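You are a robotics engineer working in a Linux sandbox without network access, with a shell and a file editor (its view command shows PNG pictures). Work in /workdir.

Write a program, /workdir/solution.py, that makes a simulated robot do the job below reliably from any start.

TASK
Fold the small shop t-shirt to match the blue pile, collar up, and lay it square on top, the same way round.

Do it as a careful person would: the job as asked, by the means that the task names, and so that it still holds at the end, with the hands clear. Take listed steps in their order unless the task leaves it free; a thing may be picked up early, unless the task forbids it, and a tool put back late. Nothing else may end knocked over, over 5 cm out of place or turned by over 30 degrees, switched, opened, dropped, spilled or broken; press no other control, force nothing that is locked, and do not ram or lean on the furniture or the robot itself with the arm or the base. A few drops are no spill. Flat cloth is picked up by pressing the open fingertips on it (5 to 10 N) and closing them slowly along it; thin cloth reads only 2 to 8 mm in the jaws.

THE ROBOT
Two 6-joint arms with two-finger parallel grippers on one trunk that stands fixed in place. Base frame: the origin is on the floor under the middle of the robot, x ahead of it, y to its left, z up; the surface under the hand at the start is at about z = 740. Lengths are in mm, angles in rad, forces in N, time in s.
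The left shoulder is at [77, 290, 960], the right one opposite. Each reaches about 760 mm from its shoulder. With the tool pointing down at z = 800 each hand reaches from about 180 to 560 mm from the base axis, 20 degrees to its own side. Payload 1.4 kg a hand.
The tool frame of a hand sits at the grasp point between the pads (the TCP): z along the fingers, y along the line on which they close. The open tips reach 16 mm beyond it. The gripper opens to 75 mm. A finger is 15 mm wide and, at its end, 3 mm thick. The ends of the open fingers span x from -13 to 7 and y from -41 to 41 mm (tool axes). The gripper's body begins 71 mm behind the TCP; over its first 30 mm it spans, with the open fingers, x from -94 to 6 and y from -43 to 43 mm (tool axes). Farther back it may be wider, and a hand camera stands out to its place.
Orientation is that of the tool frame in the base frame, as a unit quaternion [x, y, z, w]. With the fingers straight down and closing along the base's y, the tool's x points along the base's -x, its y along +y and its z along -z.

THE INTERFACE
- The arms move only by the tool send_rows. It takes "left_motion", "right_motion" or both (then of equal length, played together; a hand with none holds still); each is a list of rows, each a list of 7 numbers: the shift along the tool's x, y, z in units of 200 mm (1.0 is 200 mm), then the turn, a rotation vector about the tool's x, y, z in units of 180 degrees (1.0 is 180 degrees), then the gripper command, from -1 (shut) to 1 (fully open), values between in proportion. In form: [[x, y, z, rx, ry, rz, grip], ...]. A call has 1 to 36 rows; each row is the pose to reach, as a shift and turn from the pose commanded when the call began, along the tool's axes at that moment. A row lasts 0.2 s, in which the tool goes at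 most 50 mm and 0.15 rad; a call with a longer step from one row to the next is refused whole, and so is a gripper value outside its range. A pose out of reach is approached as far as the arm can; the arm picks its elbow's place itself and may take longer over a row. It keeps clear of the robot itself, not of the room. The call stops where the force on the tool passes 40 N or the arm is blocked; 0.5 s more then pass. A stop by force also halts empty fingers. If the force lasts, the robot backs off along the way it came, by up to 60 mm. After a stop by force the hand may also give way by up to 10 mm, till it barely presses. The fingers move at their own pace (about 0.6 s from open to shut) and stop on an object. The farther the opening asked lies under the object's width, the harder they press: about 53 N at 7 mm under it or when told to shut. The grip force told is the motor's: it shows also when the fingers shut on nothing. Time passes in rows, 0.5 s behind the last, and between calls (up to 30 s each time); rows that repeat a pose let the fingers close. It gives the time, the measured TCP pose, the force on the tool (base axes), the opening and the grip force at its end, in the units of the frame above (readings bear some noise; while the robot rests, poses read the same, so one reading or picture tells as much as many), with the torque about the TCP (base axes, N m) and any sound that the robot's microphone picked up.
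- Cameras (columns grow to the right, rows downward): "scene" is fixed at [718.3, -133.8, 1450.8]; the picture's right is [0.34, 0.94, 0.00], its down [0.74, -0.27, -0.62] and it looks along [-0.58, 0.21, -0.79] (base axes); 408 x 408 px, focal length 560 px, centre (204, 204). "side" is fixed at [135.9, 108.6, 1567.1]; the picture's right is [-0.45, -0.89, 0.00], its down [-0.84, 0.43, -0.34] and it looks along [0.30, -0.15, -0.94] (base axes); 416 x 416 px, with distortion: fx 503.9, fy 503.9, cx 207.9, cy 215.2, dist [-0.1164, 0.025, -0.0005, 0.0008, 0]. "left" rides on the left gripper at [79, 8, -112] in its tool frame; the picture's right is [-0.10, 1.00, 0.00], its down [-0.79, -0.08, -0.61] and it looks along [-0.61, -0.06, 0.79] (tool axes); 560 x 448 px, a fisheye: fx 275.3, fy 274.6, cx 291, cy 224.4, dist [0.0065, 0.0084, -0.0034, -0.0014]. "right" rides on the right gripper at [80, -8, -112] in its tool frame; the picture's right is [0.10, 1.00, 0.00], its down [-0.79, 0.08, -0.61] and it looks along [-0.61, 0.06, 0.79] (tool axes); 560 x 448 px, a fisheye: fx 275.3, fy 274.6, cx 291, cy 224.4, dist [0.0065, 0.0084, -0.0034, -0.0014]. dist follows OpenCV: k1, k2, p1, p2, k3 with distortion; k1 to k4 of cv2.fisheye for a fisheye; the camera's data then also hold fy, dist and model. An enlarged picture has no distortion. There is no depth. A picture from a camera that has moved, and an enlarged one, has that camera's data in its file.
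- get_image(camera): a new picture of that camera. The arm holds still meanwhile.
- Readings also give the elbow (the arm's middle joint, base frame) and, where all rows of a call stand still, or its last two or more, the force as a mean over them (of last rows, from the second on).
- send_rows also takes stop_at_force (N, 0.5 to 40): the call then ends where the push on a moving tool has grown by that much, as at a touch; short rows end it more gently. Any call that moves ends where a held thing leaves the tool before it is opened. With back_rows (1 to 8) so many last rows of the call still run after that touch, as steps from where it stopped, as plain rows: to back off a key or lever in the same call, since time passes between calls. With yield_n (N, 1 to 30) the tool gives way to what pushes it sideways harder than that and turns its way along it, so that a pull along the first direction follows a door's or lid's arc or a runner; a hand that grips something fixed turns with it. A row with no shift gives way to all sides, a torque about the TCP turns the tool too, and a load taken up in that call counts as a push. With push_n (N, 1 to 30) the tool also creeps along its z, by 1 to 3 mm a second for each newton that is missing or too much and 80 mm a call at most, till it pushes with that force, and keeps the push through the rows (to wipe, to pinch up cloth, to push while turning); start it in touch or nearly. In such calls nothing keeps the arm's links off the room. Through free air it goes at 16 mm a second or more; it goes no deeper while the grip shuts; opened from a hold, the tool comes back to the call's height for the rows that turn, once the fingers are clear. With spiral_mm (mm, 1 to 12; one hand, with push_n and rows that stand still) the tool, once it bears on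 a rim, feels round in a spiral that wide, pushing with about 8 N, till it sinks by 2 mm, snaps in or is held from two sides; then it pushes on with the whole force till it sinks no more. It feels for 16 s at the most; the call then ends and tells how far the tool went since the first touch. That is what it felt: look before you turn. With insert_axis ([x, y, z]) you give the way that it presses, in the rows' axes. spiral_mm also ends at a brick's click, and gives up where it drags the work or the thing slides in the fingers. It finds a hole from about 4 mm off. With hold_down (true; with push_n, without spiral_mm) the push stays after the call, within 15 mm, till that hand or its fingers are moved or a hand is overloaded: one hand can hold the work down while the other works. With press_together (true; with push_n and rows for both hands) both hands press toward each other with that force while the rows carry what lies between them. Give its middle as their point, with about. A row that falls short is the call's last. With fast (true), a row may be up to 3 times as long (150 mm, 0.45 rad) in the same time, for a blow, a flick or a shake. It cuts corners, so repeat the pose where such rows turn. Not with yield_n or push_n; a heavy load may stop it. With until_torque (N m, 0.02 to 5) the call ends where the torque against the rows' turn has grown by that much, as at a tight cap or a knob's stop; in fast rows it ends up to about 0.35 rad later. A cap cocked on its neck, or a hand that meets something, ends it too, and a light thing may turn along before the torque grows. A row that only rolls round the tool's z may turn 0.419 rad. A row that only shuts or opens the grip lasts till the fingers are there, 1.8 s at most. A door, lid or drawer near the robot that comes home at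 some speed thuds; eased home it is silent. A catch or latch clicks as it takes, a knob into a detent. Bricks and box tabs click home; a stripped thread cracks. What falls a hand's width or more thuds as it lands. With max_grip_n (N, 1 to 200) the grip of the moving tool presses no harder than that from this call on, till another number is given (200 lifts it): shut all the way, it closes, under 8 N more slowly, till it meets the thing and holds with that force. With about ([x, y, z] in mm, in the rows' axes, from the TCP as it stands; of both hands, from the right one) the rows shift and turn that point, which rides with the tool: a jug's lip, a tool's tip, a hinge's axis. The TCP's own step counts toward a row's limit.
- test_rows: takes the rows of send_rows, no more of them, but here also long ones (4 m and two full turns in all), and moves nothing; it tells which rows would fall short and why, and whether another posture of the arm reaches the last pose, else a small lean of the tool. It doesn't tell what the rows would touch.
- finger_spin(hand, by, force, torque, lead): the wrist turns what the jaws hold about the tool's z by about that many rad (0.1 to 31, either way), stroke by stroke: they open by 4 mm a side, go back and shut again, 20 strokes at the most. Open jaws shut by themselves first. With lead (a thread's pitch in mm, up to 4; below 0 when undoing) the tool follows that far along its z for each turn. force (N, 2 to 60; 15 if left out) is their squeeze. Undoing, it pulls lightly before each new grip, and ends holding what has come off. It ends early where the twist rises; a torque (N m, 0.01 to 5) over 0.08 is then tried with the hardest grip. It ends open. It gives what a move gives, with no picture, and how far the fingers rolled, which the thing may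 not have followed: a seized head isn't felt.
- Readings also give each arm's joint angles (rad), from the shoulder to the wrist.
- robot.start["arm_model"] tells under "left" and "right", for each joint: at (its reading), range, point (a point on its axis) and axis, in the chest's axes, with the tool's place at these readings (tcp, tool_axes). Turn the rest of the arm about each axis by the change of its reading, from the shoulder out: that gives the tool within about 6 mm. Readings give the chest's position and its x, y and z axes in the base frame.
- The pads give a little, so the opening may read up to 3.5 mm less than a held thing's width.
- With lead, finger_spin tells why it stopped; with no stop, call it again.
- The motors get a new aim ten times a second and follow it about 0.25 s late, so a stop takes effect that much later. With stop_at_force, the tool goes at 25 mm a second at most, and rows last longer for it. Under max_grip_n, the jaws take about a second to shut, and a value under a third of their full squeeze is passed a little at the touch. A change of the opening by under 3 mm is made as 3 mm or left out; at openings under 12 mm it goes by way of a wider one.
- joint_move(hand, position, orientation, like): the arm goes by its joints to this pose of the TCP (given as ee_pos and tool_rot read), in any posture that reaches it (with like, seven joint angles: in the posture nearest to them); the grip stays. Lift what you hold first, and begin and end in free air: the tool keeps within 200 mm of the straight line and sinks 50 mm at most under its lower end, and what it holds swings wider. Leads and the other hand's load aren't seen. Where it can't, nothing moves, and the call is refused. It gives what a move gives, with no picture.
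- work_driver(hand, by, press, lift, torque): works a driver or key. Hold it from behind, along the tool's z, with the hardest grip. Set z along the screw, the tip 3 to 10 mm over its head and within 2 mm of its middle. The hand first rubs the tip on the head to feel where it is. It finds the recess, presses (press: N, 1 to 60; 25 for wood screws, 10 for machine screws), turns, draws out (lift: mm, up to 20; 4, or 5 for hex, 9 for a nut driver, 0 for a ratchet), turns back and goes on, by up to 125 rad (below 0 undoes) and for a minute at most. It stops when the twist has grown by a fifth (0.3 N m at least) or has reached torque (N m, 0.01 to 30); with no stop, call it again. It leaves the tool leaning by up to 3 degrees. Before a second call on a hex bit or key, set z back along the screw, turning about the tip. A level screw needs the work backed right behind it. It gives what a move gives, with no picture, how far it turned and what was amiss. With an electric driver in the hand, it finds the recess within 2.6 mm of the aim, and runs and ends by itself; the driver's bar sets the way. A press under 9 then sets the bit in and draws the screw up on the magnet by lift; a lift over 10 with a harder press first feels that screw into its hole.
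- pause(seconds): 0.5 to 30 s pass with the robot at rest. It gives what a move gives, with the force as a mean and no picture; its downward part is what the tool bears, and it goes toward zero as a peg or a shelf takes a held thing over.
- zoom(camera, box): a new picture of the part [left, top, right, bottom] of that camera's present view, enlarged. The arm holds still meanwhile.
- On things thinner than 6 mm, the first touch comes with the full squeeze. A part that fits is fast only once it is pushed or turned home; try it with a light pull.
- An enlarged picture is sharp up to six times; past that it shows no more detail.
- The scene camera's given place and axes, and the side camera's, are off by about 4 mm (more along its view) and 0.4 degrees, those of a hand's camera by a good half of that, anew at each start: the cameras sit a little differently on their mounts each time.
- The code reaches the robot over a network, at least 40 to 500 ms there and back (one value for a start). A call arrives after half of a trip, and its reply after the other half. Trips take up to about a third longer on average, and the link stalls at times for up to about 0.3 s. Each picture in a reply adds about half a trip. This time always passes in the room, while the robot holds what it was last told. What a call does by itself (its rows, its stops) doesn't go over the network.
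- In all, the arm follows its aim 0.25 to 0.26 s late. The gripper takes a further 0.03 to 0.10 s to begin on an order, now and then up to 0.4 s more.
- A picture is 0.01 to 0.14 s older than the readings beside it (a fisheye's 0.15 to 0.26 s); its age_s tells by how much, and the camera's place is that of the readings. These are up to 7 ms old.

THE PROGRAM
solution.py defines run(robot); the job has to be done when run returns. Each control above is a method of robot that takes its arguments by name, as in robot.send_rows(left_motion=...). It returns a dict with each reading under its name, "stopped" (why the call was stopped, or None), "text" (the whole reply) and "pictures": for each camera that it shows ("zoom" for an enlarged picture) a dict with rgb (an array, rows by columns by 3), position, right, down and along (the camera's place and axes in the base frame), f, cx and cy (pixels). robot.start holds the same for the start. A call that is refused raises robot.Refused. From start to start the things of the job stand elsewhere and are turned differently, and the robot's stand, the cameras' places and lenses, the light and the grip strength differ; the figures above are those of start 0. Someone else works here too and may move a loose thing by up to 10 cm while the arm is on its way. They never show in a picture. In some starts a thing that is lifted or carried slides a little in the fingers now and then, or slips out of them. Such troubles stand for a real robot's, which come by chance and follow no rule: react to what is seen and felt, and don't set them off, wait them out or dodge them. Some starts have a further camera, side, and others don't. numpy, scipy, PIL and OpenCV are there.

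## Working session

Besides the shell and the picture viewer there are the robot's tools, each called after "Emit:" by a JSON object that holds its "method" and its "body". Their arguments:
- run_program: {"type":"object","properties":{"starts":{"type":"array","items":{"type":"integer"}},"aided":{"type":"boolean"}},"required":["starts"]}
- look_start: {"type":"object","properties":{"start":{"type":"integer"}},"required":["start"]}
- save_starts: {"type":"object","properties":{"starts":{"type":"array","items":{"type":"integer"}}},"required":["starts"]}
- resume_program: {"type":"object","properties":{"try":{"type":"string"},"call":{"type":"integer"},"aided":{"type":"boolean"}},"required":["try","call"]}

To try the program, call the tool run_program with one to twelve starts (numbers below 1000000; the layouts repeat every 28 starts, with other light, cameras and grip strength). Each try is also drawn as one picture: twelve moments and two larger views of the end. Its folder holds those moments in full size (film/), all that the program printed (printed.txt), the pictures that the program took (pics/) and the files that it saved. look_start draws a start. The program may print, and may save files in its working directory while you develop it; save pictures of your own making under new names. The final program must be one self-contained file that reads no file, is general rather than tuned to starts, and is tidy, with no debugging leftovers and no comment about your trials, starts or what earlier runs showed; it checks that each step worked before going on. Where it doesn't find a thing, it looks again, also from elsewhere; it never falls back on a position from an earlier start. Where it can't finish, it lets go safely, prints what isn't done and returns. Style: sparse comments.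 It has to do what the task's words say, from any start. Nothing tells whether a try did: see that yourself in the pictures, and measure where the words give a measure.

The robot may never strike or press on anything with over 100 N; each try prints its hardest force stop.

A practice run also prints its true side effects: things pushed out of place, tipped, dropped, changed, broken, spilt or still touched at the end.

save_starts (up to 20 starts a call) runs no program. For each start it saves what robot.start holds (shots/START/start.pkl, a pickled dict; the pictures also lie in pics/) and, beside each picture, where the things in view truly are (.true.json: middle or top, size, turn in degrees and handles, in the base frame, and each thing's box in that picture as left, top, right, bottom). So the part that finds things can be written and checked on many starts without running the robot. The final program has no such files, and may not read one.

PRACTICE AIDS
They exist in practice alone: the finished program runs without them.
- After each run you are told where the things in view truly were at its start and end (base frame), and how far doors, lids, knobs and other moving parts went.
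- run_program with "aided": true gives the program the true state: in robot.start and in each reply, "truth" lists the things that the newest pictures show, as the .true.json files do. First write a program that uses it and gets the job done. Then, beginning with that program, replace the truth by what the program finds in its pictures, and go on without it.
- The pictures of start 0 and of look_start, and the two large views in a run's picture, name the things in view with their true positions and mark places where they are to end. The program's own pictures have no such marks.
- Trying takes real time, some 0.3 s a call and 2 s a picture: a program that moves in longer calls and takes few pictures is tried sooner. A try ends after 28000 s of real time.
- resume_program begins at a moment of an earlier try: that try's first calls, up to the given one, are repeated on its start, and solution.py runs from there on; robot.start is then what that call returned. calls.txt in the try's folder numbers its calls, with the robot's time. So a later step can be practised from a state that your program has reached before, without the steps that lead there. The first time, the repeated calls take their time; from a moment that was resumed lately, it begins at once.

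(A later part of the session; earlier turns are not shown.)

```bash
cd /workdir && cat src/c_hands.py src/dbg.py src/x_common.py build.py dry.py
```

```text
class Hands:
    """Moves both hands; a waypoint is the true place of the fingertips, their attitude and the opening."""

    def __init__(self, robot):
        self.robot, self.state = robot, robot.start
        self.arms = {h: Arm(h, robot.start) for h in HANDS}
        self.command = {h: self.joints(h) for h in HANDS}
        self.goal = dict(self.command)
        self.opening = {h: self.width(h) for h in HANDS}

    def joints(self, hand):
        return np.array(self.state[hand + "_joint angles"])[JOINTS]

    def tip(self, hand):
        return self.arms[hand].tip(self.joints(hand))[:2]

    def aim(self, hand):
        return self.arms[hand].tip(self.goal[hand])[:2]

    def width(self, hand):
        return self.state[hand + "_width"]

    def push(self, hand):
        return self.state[hand + "_contact_force"][2]

    def view(self, camera):
        picture = self.robot.get_image(camera=camera)["pictures"][camera]
        return View(picture, self.arms[camera], self.joints(camera)) if camera in HANDS else View(picture)

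    def send(self, rows, **options):
        """Play rows of (joint angles, opening); False if they were cut short."""
        for first in range(0, len(next(iter(rows.values()))), 36):
            part = {h: r[first:first + 36] for h, r in rows.items()}
            motions = {}
            for hand, steps in part.items():
                P, R = self.arms[hand].forward(self.command[hand])[:2]
                poses = [(*self.arms[hand].forward(q)[:2], w) for q, w in steps]
                motions[hand + "_motion"] = [
                    np.r_[R.T @ (p - P) / 200, R.T @ turn_between(R, r) / np.pi, np.clip(w / 37.5 - 1, -1, 1)].tolist()
                    for p, r, w in poses]
            self.state = self.robot.send_rows(**motions, **options)
            cut = self.state["stopped"] or "out of reach" in self.state["text"]
            for hand, steps in part.items():
                self.command[hand], self.opening[hand] = steps[-1]
                if cut:
                    self.command[hand] = self.goal[hand] = self.joints(hand)
            if cut:
                return False
        return True

    def follow(self, paths, speed=200, rest=0, **options):
        """Each hand passes its waypoints on straight lines, in step with the other."""
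        rows = {h: [(self.goal[h], self.opening[h])] for h in paths}
        for points in zip(*paths.values()):
            legs = {h: self.leg(self.arms[h], rows[h][-1], *point) for h, point in zip(paths, points)}
            for hand, steps in self.paced(legs, speed).items():
                rows[hand] += steps
        for hand, steps in rows.items():
            offset, self.goal[hand] = self.command[hand] - self.goal[hand], steps[-1][0]
            rows[hand] = [(q + offset * max(0, 1 - i / min(3, len(steps) - 1)), w) for i, (q, w) in enumerate(steps)]
        return self.send({h: r[1:] + r[-1:] * rest for h, r in rows.items()}, **options)

    @staticmethod
    def leg(arm, start, tip, R, opening=None):
        (q0, w0), q1 = start, arm.solve(np.array(tip, float), R)
        a, b, w1 = arm.tip(q0)[0], arm.tip(q1)[0], w0 if opening is None else opening

        def at(t):
            q = q0 + (q1 - q0) * t
            return arm.solve(a + (b - a) * t, arm.tip(q)[1], q), w0 + (w1 - w0) * t
        return at, np.linalg.norm(b - a), np.abs(q1 - q0)[3:].max()

    def paced(self, legs, speed):
        n = int(max(max(length / (0.2 * speed), swing / 0.1) for _, length, swing in legs.values())) + 1
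        while True:
            rows = {h: [leg[0](t) for t in np.linspace(0, 1, n + 1)] for h, leg in legs.items()}
            excess = 0
            for hand, steps in rows.items():
                poses = [self.arms[hand].forward(q)[:2] for q, _ in steps]
                for (p, r), (P, R) in zip(poses, poses[1:]):
                    excess = max(excess, np.linalg.norm(P - p) / 42, np.linalg.norm(turn_between(r, R)) / 0.125)
            if excess <= 1:
                return {h: r[1:] for h, r in rows.items()}
            if n > 150:
                raise Failed("an arm has no smooth way to its goal")
            n = int(n * excess) + 1

    def go(self, goals, speed=200, rest=0):
        return self.follow({h: [g] for h, g in goals.items()}, speed, rest)

    def settle(self, hands, tolerance=2.5, rounds=2):
        """Make up for the joints' friction."""
        for _ in range(rounds):
            off = [h for h in hands if np.linalg.norm(self.aim(h)[0] - self.tip(h)[0]) > tolerance]
            if off:
                self.send({h: [(self.command[h] + np.clip(self.goal[h] - self.joints(h), -0.03, 0.03), self.opening[h])] for h in off})

    def shifted(self, hand, shift):
        """The present command, with the fingertips moved by shift."""
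        arm = self.arms[hand]
        p, R, _ = arm.tip(self.command[hand])
        return arm.solve(p + shift, R, self.command[hand])

    def press(self, hands, force, first=14):
        """Sink in steps till each hand bears on what lies under it."""
        step = dict.fromkeys(hands, first)
        for _ in range(8):
            if not self.send({h: [(self.shifted(h, -UP * d * t), self.opening[h]) for t in (0.5, 1)] for h, d in step.items()}):
                return False
            step = {h: np.clip(1.3 * (force - self.push(h)), 3, 8) for h in hands if self.push(h) < force - 0.7}
            if not step:
                return True
        return False

import os, pickle, time
np.set_printoptions(precision=1, suppress=True, linewidth=170)
T0 = time.time(); LOGF = open("log.txt", "w"); REC = []
def log(*a): print(*a, file=LOGF, flush=True)
class Spy:
    def __init__(s, r): s.r = r; s.start = r.start; s.Refused = r.Refused; s.n = 0; s.truth = r.start.get("truth")
    def __getattr__(s, name):
        def call(**k):
            o = getattr(s.r, name)(**k); s.n += 1
            if o.get("truth") and o.get("pictures"): s.truth = o["truth"]
            if o.get("stopped"): log("  !!", s.n, o["stopped"][:200])
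            ex = [l for l in o["text"].split("\n") if l and not l.startswith(("left_", "right_", "time_s", "chest", "stopped", "taken", "pictures", "stops so far")) and "joints allow" not in l]
            if ex and name != "get_image": log("  >>", s.n, ex)
            return o
        return call
def show(H, tag, hs=HANDS):
    for h in hs:
        p, R = H.tip(h); g, G = H.aim(h); c = H.arms[h].tip(H.command[h])[0]
        log(f"{tag} #{H.robot.n} t={H.state['time_s']:.1f}/{time.time()-T0:.0f} {h} tip={p} err={p-g} cmd={c-p} rerr={np.degrees(turn_between(G,R))} F={np.array(H.state[h+'_contact_force'])} w={H.width(h)}")
NS = [0]
def snap(H, tag, *cams):
    out = []
    for c in cams:
        v = H.view(c); out.append(v); NS[0] += 1
        cv2.imwrite(f"s{NS[0]:02d}_{tag}_{c}.jpg", v.picture["rgb"][:, :, ::-1], [1, 93])
        REC.append(dict(tag=tag, cam=c, picture=v.picture, position=v.position, axes=v.axes, n=H.robot.n, q=H.joints(c) if c in HANDS else None))
    pickle.dump(REC, open("rec.pkl", "wb"))
    return out
_leg = Hands.leg
def leg(arm, start, tip, R, opening=None):
    s = arm.strain(np.array(tip, float), R)
    if s > 2.5: log("  strain", round(s, 1), np.array(tip), "q", np.degrees(arm.solve(np.array(tip, float), R)))
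    return _leg(arm, start, tip, R, opening)
Hands.leg = staticmethod(leg)

def survey(H):
    views = [View(H.state["pictures"][h], H.arms[h], H.joints(h)) for h in HANDS]
    fixed = [c for c in H.state["pictures"] if c not in HANDS]
    for k, (p, yaw, tilt, roll) in enumerate((((480, 150, 900), -20, 15, 20), ((420, 250, 955), -5, 10, -70), ((300, 400, 930), 20, 0, -60))):
        H.go({h: (np.array(p) * [1, SIDE[h], 1], attitude(yaw * SIDE[h], tilt, roll * SIDE[h]), 20) for h in HANDS}, 240, rest=1)
        views += [H.view(h) for h in HANDS]
    views += [H.view(c) for c in fixed]
    shirt = calibrate(Shirt.search(views), views, H.arms)
    log("shirt", shirt.frame.origin, shirt.frame.angle, shirt.half.ravel())
    pickle.dump(dict(err={h: H.arms[h].error for h in HANDS}, origin=shirt.frame.origin, angle=shirt.frame.angle), open("cal.pkl", "wb"))
    return shirt

def blend(Ra, Rb, t): return turn(turn_between(Ra, Rb) * t) @ Ra
def park(H, hs=HANDS):
    H.follow({h: [(at_height(H.aim(h)[0], max(H.aim(h)[0][2], 860)), H.aim(h)[1]), (np.array([320, 430 * SIDE[h], 930]), attitude(20 * SIDE[h], 0, -60 * SIDE[h]))] for h in hs}, 240)

def resumed(robot, run):
    num = run.split("start")[1]
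    s0 = pickle.load(open(f"/workdir/shots/{num}/start.pkl", "rb"))
    spy = Spy(robot); spy.start = {**s0, **robot.start}
    H = Hands(spy); cal = pickle.load(open(f"/workdir/runs/{run}/cal.pkl", "rb"))
    for h in HANDS: H.arms[h].error = cal["err"][h]
    return H, Frame(cal["origin"], cal["angle"])

def variant():
    if "VAR" in os.environ: return int(os.environ["VAR"])
    return int(os.path.basename(os.getcwd())[:3]) - int(open("/workdir/base.txt").read())

def best_roll(H, h, tip, yaw, tilt):
    arm = H.arms[h]
    return min((90, -90), key=lambda r: arm.strain(tip, attitude(yaw, tilt, r)) + abs(arm.solve(tip, attitude(yaw, tilt, r))[5]))

def close(H, hs, n=6, drift=None):
    H.send({h: [(H.shifted(h, (drift if drift is not None else 0 * UP) * min(1, t)), H.opening[h] * max(0, 1 - t)) for t in np.arange(1, n + 3) / n] for h in hs})

def scoop(H, h, edge, yaw, tilt, roll, W=44, depth=25, force=5, pics=True):
    d = Frame((0, 0), yaw)(1, 0, 0); R = attitude(yaw, tilt, roll); t = np.radians(tilt)
    off = (W / 2 + 1.5) * (d * np.cos(t) + UP * np.sin(t))
    a = at_height(edge - 15 * d, TABLE) + off
    H.follow({h: [(a + 90 * UP, R, W), (a + 12 * UP, R, W)]}); H.settle([h]); show(H, "hover", [h])
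    H.press([h], force, 8); show(H, "pressed", [h])
    n = 6
    H.send({h: [(H.shifted(h, d * (depth + 15) * (i + 1) / n), W) for i in range(n)]})
    H.goal[h] = H.arms[h].solve(a + d * (depth + 15), R); show(H, "under", [h])
    if pics: snap(H, "under", h)
    close(H, [h], drift=-UP * W / 2 * np.sin(t) * 0.7); show(H, "closed", [h])
    if pics: snap(H, "closed", h)
    return H.aim(h)

def att(yaw, tilt, lean=0):
    return attitude(yaw, tilt) @ turn([-np.radians(lean), 0, 0])

def scoop2(H, h, edge, d, R, W=44, depth=25, force=5, pics=True):
    y = R[:, 1] * np.sign(R[:, 1] @ d); off = (W / 2 + 1.5) * y
    a = at_height(edge - 15 * d, TABLE) + off
    H.follow({h: [(a + 90 * UP, R, W), (a + 12 * UP, R, W)]}); H.settle([h]); show(H, "hover", [h])
    H.press([h], force, 8); show(H, "pressed", [h])
    n = 6
    H.send({h: [(H.shifted(h, d * (depth + 15) * (i + 1) / n), W) for i in range(n)]})
    H.goal[h] = H.arms[h].solve(a + d * (depth + 15), R); show(H, "under", [h])
    if pics: snap(H, "under", h)
    close(H, [h], drift=-UP * off[2] * 0.7); show(H, "closed", [h])
    if pics: snap(H, "closed", h)
    return H.aim(h)

def scoops(H, goals, d, W=44, depth=25, force=5, pics=True):
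    a = {}; off = {}
    for h, (edge, R) in goals.items():
        off[h] = (W / 2 + 1.5) * R[:, 1] * np.sign(R[:, 1] @ d); a[h] = at_height(edge - 15 * d, TABLE) + off[h]
    H.follow({h: [(a[h] + 90 * UP, R, W), (a[h] + 12 * UP, R, W)] for h, (_, R) in goals.items()}); H.settle(goals); show(H, "hover", goals)
    H.press(list(goals), force, 8); show(H, "pressed", goals)
    n = 6
    H.send({h: [(H.shifted(h, d * (depth + 15) * (i + 1) / n), W) for i in range(n)] for h in goals})
    for h in goals: H.goal[h] = H.arms[h].solve(a[h] + d * (depth + 15), goals[h][1])
    show(H, "under", goals)
    if pics: snap(H, "under", *goals)
    close(H, goals, drift=-UP * off[h][2] * 0.7); show(H, "closed", goals)
    if pics: snap(H, "closed", *goals)

def facing(h, yaw, lean, inward=26):
    """Closing along yaw, tips leaning that way by lean, and inward toward the other hand."""
    return att(yaw - 90 * SIDE[h], inward, lean * SIDE[h])
import sys
# usage: build.py part part ...
open('solution.py','w').write(''.join(open(f'src/{f}.py').read() for f in ['a_base','b_view','c_hands','dbg','x_common']+sys.argv[1:]))
# kinematic dry run: python3 dry.py START [VAR]
import sys,os,pickle,runpy,numpy as np
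from scipy.spatial.transform import Rotation as Rot
os.makedirs('/tmp/dry',exist_ok=True); os.chdir('/tmp/dry')
if len(sys.argv)>2: os.environ['VAR']=sys.argv[2]
G=runpy.run_path('/workdir/solution.py')
s0=pickle.load(open(f'/workdir/shots/{sys.argv[1]}/start.pkl','rb'))
BODY=np.array([[x,y,z] for x in(-94,6) for y in(-55,55) for z in(-71,-101)]+[[95,y,z] for y in(-20,20) for z in(-100,-130)]+[[x,y,-190] for x in(-84,-4) for y in(-40,40)],float)
class R:
    class Refused(Exception): pass
    def __init__(s):
        s.start=s0; s.arms={h:G['Arm'](h,s0) for h in G['HANDS']}; s.t=0
        s.q={h:np.array(s0[h+'_joint angles'])[G['JOINTS']] for h in s.arms}; s.w={h:75 for h in s.arms}
    def send_rows(s,**k):
        txt=[]
        base={h:s.arms[h].forward(s.q[h])[:2] for h in s.arms}
        n=len(k.get('left_motion') or k.get('right_motion')); assert n<=36
        for i in range(n):
          pts={}
          for h,a in s.arms.items():
            if h+'_motion' in k:
                r=np.array(k[h+'_motion'][i]); P,Q=base[h]; p,q=P+Q@r[:3]*200,Q@G['turn'](r[3:6]*np.pi)
                p0,q0=a.forward(s.q[h])[:2]
                if np.linalg.norm(p-p0)>50 or np.linalg.norm(G['turn_between'](q0,q))>.15: raise s.Refused(f'step {p-p0} {G["turn_between"](q0,q)}')
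                s.q[h]=a.solve(p+q@G['TIP'],q,s.q[h]); s.w[h]=(r[6]+1)*37.5
            P,Q,_,J=a.forward(s.q[h]); B=np.vstack([P+BODY@Q.T]); pts[h]=np.vstack([B,J[3:]])
            if B[:,2].min()<752: txt.append(f'LOW {h} {B[:,2].min():.0f}')
            if ((B[:,0]<168)&(B[:,2]<862)).any(): txt.append(f'BEAM {h}')
          d=np.linalg.norm(pts['left'][:,None]-pts['right'],axis=2).min()
          if d<35 and len(k)>1 and 'push_n' not in k: txt.append(f'NEAR {d:.0f}')
        s.t+=.2*n+.6
        o=dict(stopped=None,text='\n'.join(txt[:1]+txt[-1:]),time_s=s.t)
        for h,a in s.arms.items():
            o[h+'_joint angles']=np.insert(s.q[h],2,0).tolist(); o[h+'_width']=max(s.w[h],2.5); o[h+'_contact_force']=[0,0,max(0,(752-a.tip(s.q[h])[0][2])*.7)]
        return o
    def get_image(s,camera): return dict(pictures={camera:s0['pictures'][camera]},text='')
try: G['run'](R())
finally: print(open('/tmp/dry/log.txt').read())
```

```bash
cd /workdir && for f in src_old/e4.py src/e11.py src/e13.py src/e16.py src/e17.py src/e18.py tl.py; do echo "#### $f"; cat $f; done; cat ov.py; cat tile.py
```

```text
#### src_old/e4.py

def carry(H, moves, sweep):
    paths = {}
    for h, (a, b, Rb, apex) in moves.items():
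        pts = arc(a, b, apex, 10); Ra = H.goal[h][1]
        paths[h] = [(p, blend(Ra, Rb, (i + 1) / len(pts))) for i, p in enumerate(pts)]
    H.follow(paths, 120); show(H, "carried", moves)
    snap(H, "carried", "side", *moves)
    H.follow({h: [(p[-1][0], p[-1][1], 40), (p[-1][0] + sweep, p[-1][1], 40), (p[-1][0] + sweep + 70 * UP, p[-1][1], 40)] for h, p in paths.items()}, 120)
    snap(H, "released", *moves)

def run(robot):
    key = round(float(robot.start["pictures"]["scene"]["position"][0]), 1)
    var = KEYS[key]; log("variant", var, os.getcwd())
    H = Hands(Spy(robot)); S = survey(H).frame
    for h in ("right", "left"):
        s = SIDE[h]; o = "left" if h == "right" else "right"; A = S.angle
        inward = (S(0, 0) - S(0, s))
        sa, sb = S(355, s * 250), S(355, -s * 22)
        Rsa, Rsb = lean(H, h, sa, A), lean(H, h, sb, A - 25 * s)
        if var in (0, 1):
            ha, hb = S(22, s * 168), S(22, s * 50)
            Rh = attitude(A + s * 90, 15); op = 36
            if var == 1: ha, hb = S(45, s * 170), S(45, s * 42)
            H.go({h: (sa + 120 * UP, Rsa), o: (S(60, -s * 60, 880), attitude(A + s * 60, 10))}, 240)
            pinch(H, {h: (sa, Rsa), o: (ha, Rh)})
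            carry(H, {h: (sa, sb, Rsb, 110), o: (ha, hb, attitude(A + s * 90, 0), 50)}, 25 * inward)
        else:
            ha, hb = S(25, s * 168), S(25, s * 58)
            Rh = attitude(A, -12)
            steps = [(sa, Rsa, sb, Rsb, 110), (ha, Rh, hb, Rh, 45)]
            if var == 3: steps = steps[::-1]
            if var == 4:
                steps = [(S(200, s * 168), attitude(A, 0), S(200, s * 56), attitude(A, 10), 50)] + steps
            for a, Ra, b, Rb, apex in steps:
                pinch(H, {h: (a, Ra)}, via=100)
                carry(H, {h: (a, b, Rb, apex)}, 25 * inward)
                snap(H, "step", "side")
                if var == 4 and apex == 110: break
        park(H); snap(H, "side", "side", h)
#### src/e11.py

def run(robot):
    H, S = resumed(robot, "009_start253"); A = S.angle; var = variant(); log("variant", var)
    h = "right"; arm = H.arms[h]
    a = S(225, -10); back = S(-190, 0) - S(0, 0)
    H.follow({h: [(a + 120 * UP, att(A, 5), 50), (a + 16 * UP, att(A, 5), 50)]}); H.settle([h]); H.press([h], 6, 10); show(H, "pressed", [h])
    p0, R0, _ = arm.tip(H.command[h]); q = H.command[h]; rows = []
    for t in np.linspace(0, 1, 14)[1:]:
        q = arm.solve(p0 + back * t, blend(R0, att(A, -8), t), q); rows.append((q, 50))
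    H.send({h: rows[:6]}); show(H, "slid", [h]); H.send({h: rows[6:]}); H.goal[h] = q; show(H, "slid", [h])
    p, R = H.tip(h); H.go({h: (p + 100 * UP, R)})
    park(H); snap(H, "near", "side", "scene")
#### src/e13.py

def run(robot):
    H, S = resumed(robot, "009_start253"); var = variant(); log("variant", var)
    F = Frame((562, -19), -3)
    inner, W, V, lean = [(-42, 50, 86, 3), (-55, 62, 84, 0)][var]
    u0 = inner + W / 2
    H.go({h: (F(-50, 160 * SIDE[h], 880), facing(h, F.angle, 10, 30), W) for h in HANDS}, 240)
    H.follow({h: [(F(u0, V * SIDE[h], 830), facing(h, F.angle, lean, 35), W), (F(u0, V * SIDE[h], 760), facing(h, F.angle, lean, 35), W)] for h in HANDS})
    H.settle(HANDS, rounds=1); show(H, "hover"); H.press(HANDS, 8, 10); show(H, "pressed"); snap(H, "pressed", *HANDS)
    close(H, HANDS); show(H, "closed"); snap(H, "closed", *HANDS)
    def both(pts, speed=120):
        H.follow({h: [(F(u, (V + 6) * SIDE[h], TABLE + z), facing(h, F.angle, l, 30), *w) for u, z, l, *w in pts] for h in HANDS}, speed, rest=1); show(H, "moved")
    both([(u0 + 5, 60, 15), (0, 160, 25), (-12, 265, 32)])
    snap(H, "up", "side", "scene", *HANDS)
    f = -62
    both([(f - 15, 225, 15), (f - 80, 165, 5)])
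    snap(H, "over", "side", *HANDS)
    both([(f - 150, 100, 0)])
    snap(H, "over", "side", *HANDS)
    both([(f - 200, 50, 0), (f - 222, 20, 0)])
    snap(H, "down", "scene", *HANDS)
    both([(f - 222, 20, 0, 30), (f - 255, 20, -5, 30), (f - 262, 90, -5, 30)])
    park(H); snap(H, "end", "side", "scene")
#### src/e16.py

def e(a): return Frame((0, 0), a)(1, 0, 0)
def run(robot):
    H, S = resumed(robot, "009_start253"); var = variant(); log("variant", var)
    h = "left"; arm = H.arms[h]
    c = np.array([355, -8, CLOTH]); th = -2; W = 42
    g = c + (114 + 8 - W / 2) * e(th)
    lift, L = [(55, 103), (24, 106)][var]
    rho, phi, s0 = 140, 26, 80
    R = facing(h, th, -4, 24)
    H.follow({h: [(g + 100 * UP, R, W), (g + 22 * UP, R, W)]}); H.settle([h], rounds=1); show(H, "hover", [h])
    H.press([h], 6, 10); show(H, "pressed", [h]); snap(H, "pressed", h)
    close(H, [h]); show(H, "closed", [h]); snap(H, "closed", h)
    c = c + s0 * e(th)
    H.follow({h: [(g + 10 * e(th) + 22 * UP, R), (c + L * e(th) + lift * UP, R)]}, 100)
    icr = c + rho * e(th + phi + 90)
    for k in range(3):
        pts = []
        for a in np.arange(1, 4) * 15 + 45 * k:
            p = icr + rho * e(th + a + phi - 90) + L * e(th + a)
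            pts.append((p + lift * UP, facing(h, th + a, -4, 24)))
        H.follow({h: pts}, 120); show(H, "moved", [h]); snap(H, f"turn{a}", "side", "scene", h)
    p, R = pts[-1]; d = e(th + a)
    p = at_height(p + 35 * d, TABLE + 18)
    H.follow({h: [(p, R), (p, R, 30), (p + 35 * d, R, 30), (p + 40 * d + 100 * UP, R)]}, 100)
    H.go({h: (np.array([330, 330, 950]), attitude(-20, 10, -60))}); snap(H, "end", "side", "scene", h)
#### src/e17.py

def e(a): return Frame((0, 0), a)(1, 0, 0)
def run(robot):
    H, S = resumed(robot, "009_start253"); var = variant(); log("variant", var)
    h = "right"; arm = H.arms[h]; P = Frame((424, -450), 20)
    H.go({"left": (np.array([330, 480, 930]), attitude(-40, 45, 0), 75)}, 240)
    g = np.array([316, 196, CLOTH]); a = -50; d = e(a + 90); W = 48
    R = att(a + 4, 0, 30); off = (W / 2 + 1.5) * R[:, 1]
    p = at_height(g - 12 * d, TABLE) + off
    H.follow({h: [(p + 110 * UP - 60 * d, R, W), (p + 60 * UP, R, W), (p + 12 * UP, R, W)]}); H.settle([h], rounds=1); show(H, "hover", [h])
    H.press([h], 3, 8); show(H, "pressed", [h])
    H.send({h: [(H.shifted(h, d * 30 * t + 2 * UP * t), W) for t in np.arange(1, 5) / 4]}); show(H, "under", [h]); snap(H, "under", h)
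    close(H, [h], drift=-UP * off[2] * 0.7); show(H, "closed", [h]); snap(H, "closed", h)
    p = H.tip(h)[0]; H.goal[h] = H.joints(h)
    b = np.array([p, p + 130 * e(a - 90 + 25), P(0, 330 + 130), P(0, 330)])
    th = a - 90; pts = []; last = p
    for t in np.linspace(0, 1, 9)[1:]:
        q = (1 - t) ** 3 * b[0] + 3 * t * (1 - t) ** 2 * b[1] + 3 * t * t * (1 - t) * b[2] + t ** 3 * b[3]
        th += wrap(heading(q - last) - th) * (1 - np.exp(-np.linalg.norm((q - last)[:2]) / 120)); last = q
        pts.append((at_height(q, TABLE + 55), att(th + 90, 8, 30)))
    def mv(pts, speed=120):
        H.follow({h: pts}, speed, rest=1); show(H, "moved", [h])
    log([np.round(q[0]) for q in pts])
    mv(pts); snap(H, "curve", "side", "scene", h)
    mv([(P(0, 220, 850), att(20, 8, 25)), (P(0, 100, 880), att(20, 8, 15))], 100); snap(H, "edge", "side", h)
    mv([(P(0, 0, 870), att(20, 8, 10))], 100); snap(H, "mid", "side", h)
    R2 = att(20, 8, 5)
    mv([(P(0, -60, 830), R2), (P(0, -85, 800), R2)], 80); snap(H, "laid", "side", h)
    mv([(P(0, -85, 800), R2, 30), (P(0, -135, 800), att(20, 12, 0), 30), (P(0, -145, 880), att(20, 12, -10), 50)], 100)
    H.go({h: (P(-10, 0, 980), attitude(20, -20), 75)}, 200, rest=1); snap(H, "end", "side", h)
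    H.go({h: (P(-90, 0, 900), attitude(20, 10), 75)}, 200, rest=1); snap(H, "end", h)
    H.go({h: (P(0, 200, 860), attitude(-70, 20), 75)}, 200, rest=1); snap(H, "end", h)
#### src/e18.py

def lookout(H, hand, centre, side=None, height=950):
    arm = H.arms[hand]
    p = at_height(centre, 0) + 150 * toward(90 * SIDE[hand] if side is None else side)
    p = at_height(arm.base, height) + toward(arm.bearing(p)) * np.clip(arm.distance(p), 260, 440)
    yaw = arm.bearing(p) + np.clip(wrap(heading(centre[:2] - p[:2]) - arm.bearing(p)), -105, 105)
    return p, attitude(yaw), 75
def run(robot):
    H = Hands(Spy(robot))
    views = [View(H.state["pictures"][h], H.arms[h], H.joints(h)) for h in HANDS]
    fixed = [c for c in H.state["pictures"] if c not in HANDS]; tags = ["start"] * 2
    for k, (p, yaw, tilt, roll) in enumerate((((480, 150, 900), -20, 15, 20), ((400, 300, 950), 90, 0, 0), ((420, 250, 955), -5, 10, -70), ((300, 400, 930), 20, 0, -60))):
        H.go({h: (np.array(p) * [1, SIDE[h], 1], attitude(yaw * SIDE[h], tilt, roll * SIDE[h]), 20) for h in HANDS}, 240, rest=1)
        views += [H.view(h) for h in HANDS]; tags += [f"p{k}"] * 2
    views += [H.view(c) for c in fixed]; tags += fixed
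    QS = []
    frame, score = Map(views, CLOTH, 10).search(Shirt(None).outline(), range(-180, 180, 5)); log(frame.origin, frame.angle, score)
    shirt = calibrate(Shirt(frame), views, H.arms); S = shirt.frame
    P, score = Map(views, 775, 8, S.place(shirt.outline())).search(rectangle(244, 215), range(-90, 90, 6)); log("pile", P.origin, P.angle, score)
    H.go({h: lookout(H, h, S(270, 0)) for h in HANDS}, 240, rest=1); views += [H.view(h) for h in HANDS]; tags += ["look"] * 2
    for side in (-90, 110, 180):
        H.go({"right": lookout(H, "right", P(0, 0), side, 930), "left": ((320, 430, 930), attitude(-40))}, 240, rest=1); views.append(H.view("right")); tags.append(f"pile{side}")
    pickle.dump(dict(views=[dict(tag=t, picture=v.picture, position=v.position, axes=v.axes) for t, v in zip(tags, views)], truth=H.robot.truth, truth0=robot.start["truth"], S=(S.origin, S.angle), half=shirt.half, P=(P.origin, P.angle)), open("data.pkl", "wb"))
#### tl.py
import json,glob,pickle
from ov import *
np.set_printoptions(precision=0,suppress=True,linewidth=200)
L=pickle.load(open('layouts.pkl','rb'))
base={1:np.array([60,300]),-1:np.array([60,-300])}
for s in range(28):
    sh=[t for t in json.load(open(f'shots/{s}/pics/000_scene.true.json'))['things'] if 'small' in t['name']][0]
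    oc=np.array(sh['own_corners']); hem=oc[:2,:2].mean(0); A=heading(np.array(sh['neck'][:2])-hem)
    def ds(S): return np.array([np.linalg.norm(S(u,k*v)[:2]-base[k]) for k in (-1,1) for u,v in ((345,248),(350,-25))])
    out=Shirt(None).outline(); out=np.vstack([out[i]+(np.roll(out,-1,0)[i]-out[i])*t for i in range(len(out)) for t in np.arange(0,1,.1)])
    def clear(S):
        if s not in L: return 99
        P=Frame(L[s]['pile'],L[s]['P']); return np.linalg.norm(np.maximum(np.abs(P.local(S.place(out)))-[122,112],0),axis=1).min()
    S0=Frame(hem,A); best=min(((max(ds(S).max(),600)+.15*np.hypot(dx,dy),dx,dy) for dx in (0,-10,-20) for dy in range(-150,151,10) for S in [Frame(hem+[dx,dy],A)] if clear(S)>=min(20,clear(S0))))
    print(s,hem,round(A),ds(S0),round(clear(S0)),'->',best[1:],ds(Frame(hem+best[1:],A)))
import pickle,sys,glob,os
exec(open('/workdir/src/a_base.py').read()+open('/workdir/src/b_view.py').read())
from tile import tile
def load(r):
    v=View(r['picture']); v.position,v.axes=r['position'],r['axes']; return v
def orth(v,z=748,box=(150,800,-300,300),res=1.25,grid=True):
    X,Y=np.meshgrid(np.arange(box[1],box[0],-res),np.arange(box[3],box[2],-res),indexing='ij')
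    u,w=v.project(np.dstack([X,Y,np.full(X.shape,z)]))
    im=cv2.remap(v.picture['rgb'],np.float32(u-.5),np.float32(w-.5),cv2.INTER_CUBIC)[:,:,::-1].copy()
    im=np.uint8(np.clip(im*(110/max(np.mean(im[im.sum(2)>0]),1)),0,255))
    if grid:
      for x in range(-900,1000,50):
        for y in range(-900,1000,50):
            cv2.circle(im,(int((box[3]-y)/res),int((box[1]-x)/res)),2 if x%100==0 and y%100==0 else 1,(0,255,255) if y else (0,0,255),-1)
    return im
if __name__=='__main__':
    # ov.py cols H z x0,x1,y0,y1 run:index ...
    ims=[]; box=eval(sys.argv[4])
    for a in sys.argv[5:]:
        d,ks=a.split(':'); R=pickle.load(open(glob.glob(f'/workdir/runs/{d}')[-1]+'/rec.pkl','rb'))
        for k in ks.split(','):
            r=R[int(k)-1 if int(k)>0 else int(k)]; im=orth(load(r),float(sys.argv[3]),box,(box[1]-box[0])/int(sys.argv[2])); cv2.putText(im,f"{d[-8:]} {k} {r['tag']} {r['cam']}",(4,16),0,.5,(255,255,255),1); ims.append(im)
    c=int(sys.argv[1])
    while len(ims)%c: ims.append(ims[0]*0)
    cv2.imwrite('/workdir/v/t.png',np.vstack([np.hstack(ims[i:i+c]) for i in range(0,len(ims),c)]))
import sys,cv2,numpy as np,glob,os
def tile(files,out,cols=3,H=400):
    ims=[]
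    for f in files:
        im=cv2.imread(f) if isinstance(f,str) else f
        W=int(H*1.25); s=min(H/im.shape[0],W/im.shape[1]); im=cv2.resize(im,None,fx=s,fy=s,interpolation=cv2.INTER_AREA if s<1 else cv2.INTER_CUBIC)
        c=np.zeros((H,W,3),np.uint8); c[:im.shape[0],:im.shape[1]]=im[:H,:W]
        if isinstance(f,str): cv2.putText(c,os.path.basename(f)[:-4],(4,16),0,0.55,(0,255,255),2)
        ims.append(c)
    while len(ims)%cols: ims.append(np.zeros_like(ims[0]))
    cv2.imwrite(out,np.vstack([np.hstack(ims[i:i+cols]) for i in range(0,len(ims),cols)]))
if __name__=='__main__':
    tile(sys.argv[3:],'/workdir/v/t.png',int(sys.argv[1]),int(sys.argv[2]))
```

```bash
cd /workdir && ls runs; cat src_old/c_hands.py | sed -n 1,140p | head -60; cat runs/009_start253/log.txt | head -80
```

```text
002_start1
005_start1
006_start1
007_start1
007_start4
007_start7
009_start169
009_start197
009_start253
009_start29
009_start309
010_start253
011_start253
012_start253
013_start253
014_start253
015_start253
016_start253
017_start253
018_start253
019_start253
020_start253
021_start253
022_start253
023_start253
024_start253
025_start253
026_start253
027_start253
028_start253
029_start253
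030_start253
031_start253
032_start336
032_start337
032_start338
032_start339
032_start340
032_start341
032_start342
032_start343
032_start344
032_start345
032_start346
032_start347


class Hands:
    """Moves both hands; a goal is the true place of the fingertips, their attitude and the opening."""

    def __init__(self, robot):
        self.robot, self.state = robot, robot.start
        self.arms = {h: Arm(h, robot.start) for h in HANDS}
        self.command = {h: self.read(h)[:2] for h in HANDS}
        self.opening = {h: self.width(h) for h in HANDS}
        self.goal = {h: self.tip(h) for h in HANDS}

    def read(self, hand):
        s = self.state
        return (np.array(s[hand + "_ee_pos"], float), Rotation.from_quat(s[hand + "_tool_rot"]).as_matrix(),
                np.array(s[hand + "_joint angles"])[JOINTS])

    def tip(self, hand):
        return self.arms[hand].true_tip(*self.read(hand))

    def width(self, hand):
        return self.state[hand + "_width"]

    def view(self, camera):
        picture = self.robot.get_image(camera=camera)["pictures"][camera]
        return View(picture, self.arms[camera], self.read(camera)[2]) if camera in HANDS else View(picture)

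    def send(self, rows, **options):
        """Play rows of (TCP, attitude, opening); False if the robot stopped them."""
        for first in range(0, len(next(iter(rows.values()))), 36):
            part = {h: r[first:first + 36] for h, r in rows.items()}
            motions = {}
            for hand, poses in part.items():
                P, R = self.command[hand]
                motions[hand + "_motion"] = [
                    np.r_[R.T @ (p - P) / 200, R.T @ turn_between(R, r) / np.pi, np.clip(w / 37.5 - 1, -1, 1)].tolist()
                    for p, r, w in poses]
            self.state = self.robot.send_rows(**motions, **options)
            for hand, poses in part.items():
                p, r, self.opening[hand] = poses[-1]
                self.command[hand] = self.read(hand)[:2] if self.state["stopped"] else (p, r)
            if self.state["stopped"]:
                return False
        return True

    def follow(self, paths, speed=200, rest=0, **options):
        """Each hand passes its waypoints (tip, attitude[, opening]) in step with the other."""
        rows = {h: [(*self.command[h], self.opening[h])] for h in paths}
        for points in zip(*paths.values()):
            aims = {h: (*self.arms[h].aim_for(*p[:2]), p[2] if len(p) > 2 else rows[h][-1][2]) for h, p in zip(paths, points)}
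            steps = max(max(np.linalg.norm(P - rows[h][-1][0]) / (0.2 * speed),
                            np.linalg.norm(turn_between(rows[h][-1][1], R)) / 0.14) for h, (P, R, _) in aims.items())
            steps = max(1, int(np.ceil(steps)))
            for hand, (P, R, w) in aims.items():
                p, r, w0 = rows[hand][-1]
                swing = turn_between(r, R)
                rows[hand] += [(p + (P - p) * t, turn(swing * t) @ r, w0 + (w - w0) * t) for t in np.arange(1, steps + 1) / steps]
        self.goal.update({h: p[-1][:2] for h, p in paths.items()})
        return self.send({h: r[1:] + r[-1:] * rest for h, r in rows.items()}, **options)

variant 3 /workdir/runs/009_start253
shirt [240.4  -8.4] -3.1816436022951864 [ -0.  182.4 295.3 182.5 279.8 220.4 383.6 285.3 452.5 169.1 490.7  70.5 503.3  56.6 490.6  35.1 485.4   0. ]
hover #14 t=12.1/14 right tip=[ 259.4 -175.4  752.3] err=[ 3.3  2.1 -3.7] rerr=[-0.3 -0.4  0.2] F=[-0.9 -2.1  0.4] w=35.9
pressed #15 t=14.2/19 right tip=[ 258.5 -175.7  741.9] err=[  2.4   1.8 -14.1] rerr=[-0.6  0.2  0.1] F=[-2.3 -3.3  9. ] w=35.6
closed #17 t=16.2/29 right tip=[ 258.  -169.9  741.6] err=[  1.9   7.6 -14.4] rerr=[ 0.9  0.8 -0.3] F=[-1.9 -2.5  8.7] w=3.5
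carried #19 t=18.7/43 right tip=[264.  -72.1 757.1] err=[ 1.8 -4.5  3.1] rerr=[-0.8 -0.1  0.1] F=[-2.5 -2.5  0.5] w=3.3
hover #27 t=26.2/58 right tip=[ 589.7 -276.2  759.1] err=[8.7 1.5 3.1] rerr=[ 0.8 -1.8  0. ] F=[-6.7  0.1  1.2] w=37.4
pressed #28 t=28.5/62 right tip=[ 589.6 -277.2  740. ] err=[  8.6   0.5 -16. ] rerr=[ 0.8 -1.3 -0. ] F=[0.1 1.4 1.6] w=34.3
closed #30 t=31.0/73 right tip=[ 590.6 -276.9  737.4] err=[  9.5   0.8 -18.6] rerr=[ 0.9 -1.5  0.1] F=[-3.6  0.1  6.7] w=1.1
carried #32 t=36.1/97 right tip=[601.8  -9.7 754.6] err=[ 5.7 -3.6  0.6] rerr=[ 0.9  0.4 -1.1] F=[-0.1 -0.2  2.1] w=1.1
hover #43 t=46.5/119 left tip=[277.  157.1 752.9] err=[ 2.2 -0.9 -3.1] rerr=[ 0.3 -0.4 -0.3] F=[0.1 1.1 0.5] w=37.0
pressed #44 t=48.7/128 left tip=[279.1 155.7 746.1] err=[ 4.4 -2.3 -9.9] rerr=[-0.1 -0.9 -0.1] F=[-0.2  2.2  9.5] w=37.0
closed #46 t=55.3/159 left tip=[277.5 147.4 746.4] err=[  2.8 -10.6  -9.6] rerr=[-2.1 -0.2  0.4] F=[-2.1  1.2  8.5] w=2.2
carried #48 t=57.6/171 left tip=[268.2  52.7 757.4] err=[-0.5  4.5  3.4] rerr=[ 0.5 -0.2 -0.3] F=[-3.2  2.4  1.9] w=2.2
hover #56 t=65.0/190 left tip=[617.5 222.  758.9] err=[8.7 0.5 2.9] rerr=[-0.  -1.1  0.2] F=[-8.8  1.4  1. ] w=37.2
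pressed #57 t=67.1/196 left tip=[616.  222.9 747.8] err=[ 7.2  1.4 -8.2] rerr=[ 0.1 -0.6  0.2] F=[-5.7  1.4  4.4] w=37.2
closed #59 t=78.5/239 left tip=[621.9 219.8 747.3] err=[13.1 -1.7 -8.7] rerr=[-0.9 -1.9 -0.2] F=[-5.6 -0.3  8.6] w=2.0
carried #61 t=83.6/259 left tip=[604.  -49.8 758.9] err=[10.3  0.2  4.9] rerr=[-1.2 -1.1  0.9] F=[ 0.8 -0.4  3. ] w=1.8
```

```bash
cd /workdir && sed -n 60,140p src_old/c_hands.py; cat src_old/x_common.py | head -60; ls runs/009_start253 runs/031_start253 runs/024_start253 runs/029_start253; python3 tl.py
```

```text
    def go(self, goals, speed=200, rest=0, **options):
        return self.follow({h: [g] for h, g in goals.items()}, speed, rest, **options)

    def settle(self, hands, tolerance=3.0, rounds=2):
        """Make up for the joints' friction; half of the miss is put down to a drifted command."""
        for _ in range(rounds):
            miss = {h: self.goal[h][0] - self.tip(h)[0] for h in hands}
            miss = {h: m * min(1, 30 / np.linalg.norm(m)) for h, m in miss.items() if np.linalg.norm(m) > tolerance}
            if not miss:
                return
            self.send({h: [(self.command[h][0] + m, self.command[h][1], self.opening[h])] for h, m in miss.items()})
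            for hand, m in miss.items():
                self.command[hand] = self.command[hand][0] - m / 2, self.command[hand][1]

    def press(self, hand, force, openings):
        """Creep straight down to this push and keep it while the fingers pass the given openings."""
        P, R = self.command[hand]
        self.send({hand: [(P, R, w) for w in openings]}, push_n=force, insert_axis=(R.T @ -UP).tolist())
        self.command[hand] = at_height(P, self.read(hand)[0][2] - 2 * force), R

def survey(H):
    views = [View(H.state["pictures"][h], H.arms[h], H.read(h)[2]) for h in HANDS]
    fixed = [c for c in H.state["pictures"] if c not in HANDS]
    for k, (p, yaw, tilt, roll) in enumerate((((480, 150, 900), -20, 15, 20), ((420, 250, 955), -5, 10, -70), ((300, 400, 930), 20, 0, -60))):
        H.go({h: (np.array(p) * [1, SIDE[h], 1], attitude(yaw * SIDE[h], tilt, roll * SIDE[h]), 20) for h in HANDS}, 240, rest=1)
        views += [H.view(h) for h in HANDS]
    views += [H.view(c) for c in fixed]
    shirt = calibrate(Shirt.search(views), views, H.arms)
    H.goal = {h: H.tip(h) for h in HANDS}
    log("shirt", shirt.frame.origin, shirt.frame.angle, shirt.half.ravel())
    pickle.dump(dict(err={h: H.arms[h].error for h in HANDS}, origin=shirt.frame.origin, angle=shirt.frame.angle), open("cal.pkl", "wb"))
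    return shirt

def lean(H, h, tip, yaw, lo=0):
    for tilt in range(lo, 46, 5):
        R = attitude(yaw, tilt)
        if H.arms[h].reaches(tip + 15 * unit(at_height(tip[:2] - H.arms[h].base, 0)) + 15 * UP, R): break
    return R

def pinch(H, goals, opening=36, force=6, via=60, pics=True):
    H.follow({h: [(p + via * UP, R, opening), (p + 14 * UP, R, opening)] for h, (p, R) in goals.items()})
    H.settle(goals); show(H, "hover", goals)
    for h in goals:
        H.press(h, force, [opening] * 8); show(H, "pressed", [h])
        if pics: snap(H, "pressed", h)
        H.press(h, force, [opening * .6, opening * .3, 0, 0]); show(H, "closed", [h])
        if pics: snap(H, "closed", h)

def arc(a, b, apex, end, n=8):
    return [at_height(a + (b - a) * (1 - np.cos(t)) / 2, TABLE + apex * np.sin(t) ** 1.3 + end * t / np.pi + 4) for t in np.linspace(0, np.pi, n + 1)[1:]]
def blend(Ra, Rb, t): return turn(turn_between(Ra, Rb) * t) @ Ra
def park(H):
    H.follow({h: [(at_height(H.goal[h][0], max(H.goal[h][0][2], 850)), H.goal[h][1]), (np.array([320, 430 * SIDE[h], 930]), attitude(20 * SIDE[h], 0, -60 * SIDE[h]))] for h in HANDS}, 240)

def resumed(robot, run):
    num = run.split("start")[1]
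    s0 = pickle.load(open(f"/workdir/shots/{num}/start.pkl", "rb"))
    spy = Spy(robot); spy.start = {**s0, **robot.start}
    H = Hands(spy); cal = pickle.load(open(f"/workdir/runs/{run}/cal.pkl", "rb"))
    for h in HANDS: H.arms[h].error = cal["err"][h]
    H.goal = {h: H.tip(h) for h in HANDS}
    return H, Frame(cal["origin"], cal["angle"])

def pinch2(H, goals, opening=36, force=6, via=60, pics=True, rows=12):
    H.follow({h: [(p + via * UP, R, opening), (p + 16 * UP, R, opening)] for h, (p, R) in goals.items()})
    H.settle(goals); show(H, "hover", goals)
    for h in goals:
        H.press(h, force, [opening] * rows); show(H, "pressed", [h])
        if pics: snap(H, "pressed", h)
        H.press(h, force, [opening * .6, opening * .3, 0, 0]); show(H, "closed", [h])
        if pics: snap(H, "closed", h)

def drape_path(edge, d, z0, L, n=8, end=12):
    """The low end of a hanging sheet of length L lands at edge; the hand moves along d."""
    return [at_height(edge + d * s, z0 + h) for s, h in L]

def variant():
    import glob
    me = int(os.path.basename(os.getcwd())[:3]); base = int(open("/workdir/base.txt").read())
runs/009_start253:
cal.pkl
calls.txt
film
film.png
log.txt
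pics
printed.txt
rec.pkl
s01_pressed_right.jpg
s02_closed_right.jpg
s03_carried_side.jpg
s04_carried_right.jpg
s05_released_right.jpg
s06_step_side.jpg
s07_pressed_right.jpg
s08_closed_right.jpg
s09_carried_side.jpg
s10_carried_right.jpg
s11_released_right.jpg
s12_step_side.jpg
s13_side_side.jpg
s14_side_right.jpg
s15_pressed_left.jpg
s16_closed_left.jpg
s17_carried_side.jpg
s18_carried_left.jpg
s19_released_left.jpg
s20_step_side.jpg
s21_pressed_left.jpg
s22_closed_left.jpg
s23_carried_side.jpg
s24_carried_left.jpg
s25_released_left.jpg
s26_step_side.jpg
s27_side_side.jpg
s28_side_left.jpg
solution.py

runs/024_start253:
calls.txt
film
film.png
log.txt
pics
printed.txt
rec.pkl
s01_pressed_left.jpg
s02_pressed_right.jpg
s03_closed_left.jpg
s04_closed_right.jpg
s05_up_side.jpg
s06_up_scene.jpg
s07_up_left.jpg
s08_up_right.jpg
s09_over_side.jpg
s10_over_left.jpg
s11_over_right.jpg
s12_over_side.jpg
s13_over_left.jpg
s14_over_right.jpg
s15_down_scene.jpg
s16_down_left.jpg
s17_down_right.jpg
s18_end_side.jpg
s19_end_scene.jpg
solution.py

runs/029_start253:
calls.txt
film
film.png
log.txt
pics
printed.txt
rec.pkl
s01_pressed_left.jpg
s02_closed_left.jpg
s03_turn45_side.jpg
s04_turn45_scene.jpg
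s05_turn45_left.jpg
s06_turn90_side.jpg
s07_turn90_scene.jpg
s08_turn90_left.jpg
s09_turn135_side.jpg
s10_turn135_scene.jpg
s11_turn135_left.jpg
s12_end_side.jpg
s13_end_scene.jpg
s14_end_left.jpg
solution.py

runs/031_start253:
calls.txt
film
film.png
log.txt
pics
printed.txt
rec.pkl
s01_under_right.jpg
s02_closed_right.jpg
s03_curve_side.jpg
s04_curve_scene.jpg
s05_curve_right.jpg
s06_edge_side.jpg
s07_edge_right.jpg
s08_mid_side.jpg
s09_mid_right.jpg
s10_laid_side.jpg
s11_laid_right.jpg
s12_end_side.jpg
s13_end_right.jpg
s14_end_right.jpg
s15_end_right.jpg
solution.py
0 [228.  -8.] 9 [555. 630. 471. 588.] 43 -> (-20, -20) [532. 602. 452. 581.]
1 [246. -10.] -3 [518. 613. 549. 640.] 56 -> (-20, 20) [499. 606. 526. 612.]
2 [252. -12.] 22 [634. 673. 418. 562.] 27 -> (-20, -10) [612. 651. 398. 547.]
3 [295. 164.] -2 [607. 755. 596. 609.] 215 -> (-20, -150) [555. 653. 570. 650.]
4 [276. -58.] -1 [556. 623. 577. 686.] 99 -> (-20, 60) [538. 633. 548. 636.]
5 [202.  59.] 5 [524. 639. 468. 548.] 94 -> (-20, -40) [495. 598. 446. 549.]
6 [222. -74.] 8 [540. 588. 474. 619.] 94 -> (-20, 10) [521. 576. 452. 597.]
7 [262. 108.] 8 [615. 727. 520. 578.] 154 -> (-20, -130) [564. 632. 491. 611.]
8 [ 238. -172.] 22 [592. 569. 422. 629.] 86 -> (-20, 30) [574. 567. 395. 596.]
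9 [202.  90.] -5 [479. 626. 508. 556.] 99 -> (-20, -20) [455. 598. 488. 549.]
10 [272.  36.] 6 [596. 686. 528. 616.] 144 -> (-20, -70) [565. 630. 510. 630.]
11 [194.  82.] -4 [474. 618. 495. 550.] 148 -> (-20, -10) [452. 596. 475. 538.]
12 [246.  62.] 1 [547. 664. 529. 596.] 153 -> (-20, -60) [517. 613. 511. 607.]
13 [244. -68.] 9 [565. 611. 489. 631.] 99 -> (-20, 20) [547. 605. 467. 603.]
14 [237.  42.] -4 [508. 629. 540. 608.] 107 -> (-20, -20) [486. 601. 522. 602.]
15 [221. 146.] -5 [512. 675. 530. 549.] 166 -> (-20, -100) [468. 598. 508. 577.]
16 [281.  61.] 10 [628. 717. 523. 606.] 123 -> (-20, -110) [587. 637. 501. 634.]
17 [228.  42.] 0 [519. 633. 514. 591.] 153 -> (-20, -30) [495. 600. 496. 589.]
18 [200. 129.] -3 [496. 655. 502. 534.] 200 -> (-20, -60) [461. 601. 479. 544.]
19 [288.  63.] 4 [607. 708. 555. 625.] 168 -> (-20, -80) [573. 648. 536. 642.]
20 [220. -53.] 16 [571. 613. 422. 575.] 99 -> (-10, -10) [560. 599. 413. 572.]
21 [277.  25.] 21 [663. 714. 460. 581.] 70 -> (-20, -50) [629. 666. 434. 579.]
22 [ 246. -124.] 24 [610. 602. 404. 599.] 47 -> (-10, 0) [600. 594. 394. 590.]
23 [ 223. -136.] 10 [546. 561. 479. 650.] 75 -> (-20, 60) [527. 574. 446. 598.]
24 [242.  23.] 7 [567. 655. 494. 592.] 112 -> (-20, -60) [538. 605. 477. 604.]
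25 [247.  -7.] 12 [590. 654. 472. 593.] 99 -> (-20, -60) [560. 603. 455. 605.]
26 [238. -98.] 12 [567. 595. 472. 632.] 174 -> (-20, 30) [549. 594. 448. 599.]
27 [296.  74.] 6 [626. 726. 556. 624.] 99 -> (-20, -100) [587. 654. 535. 648.]
```

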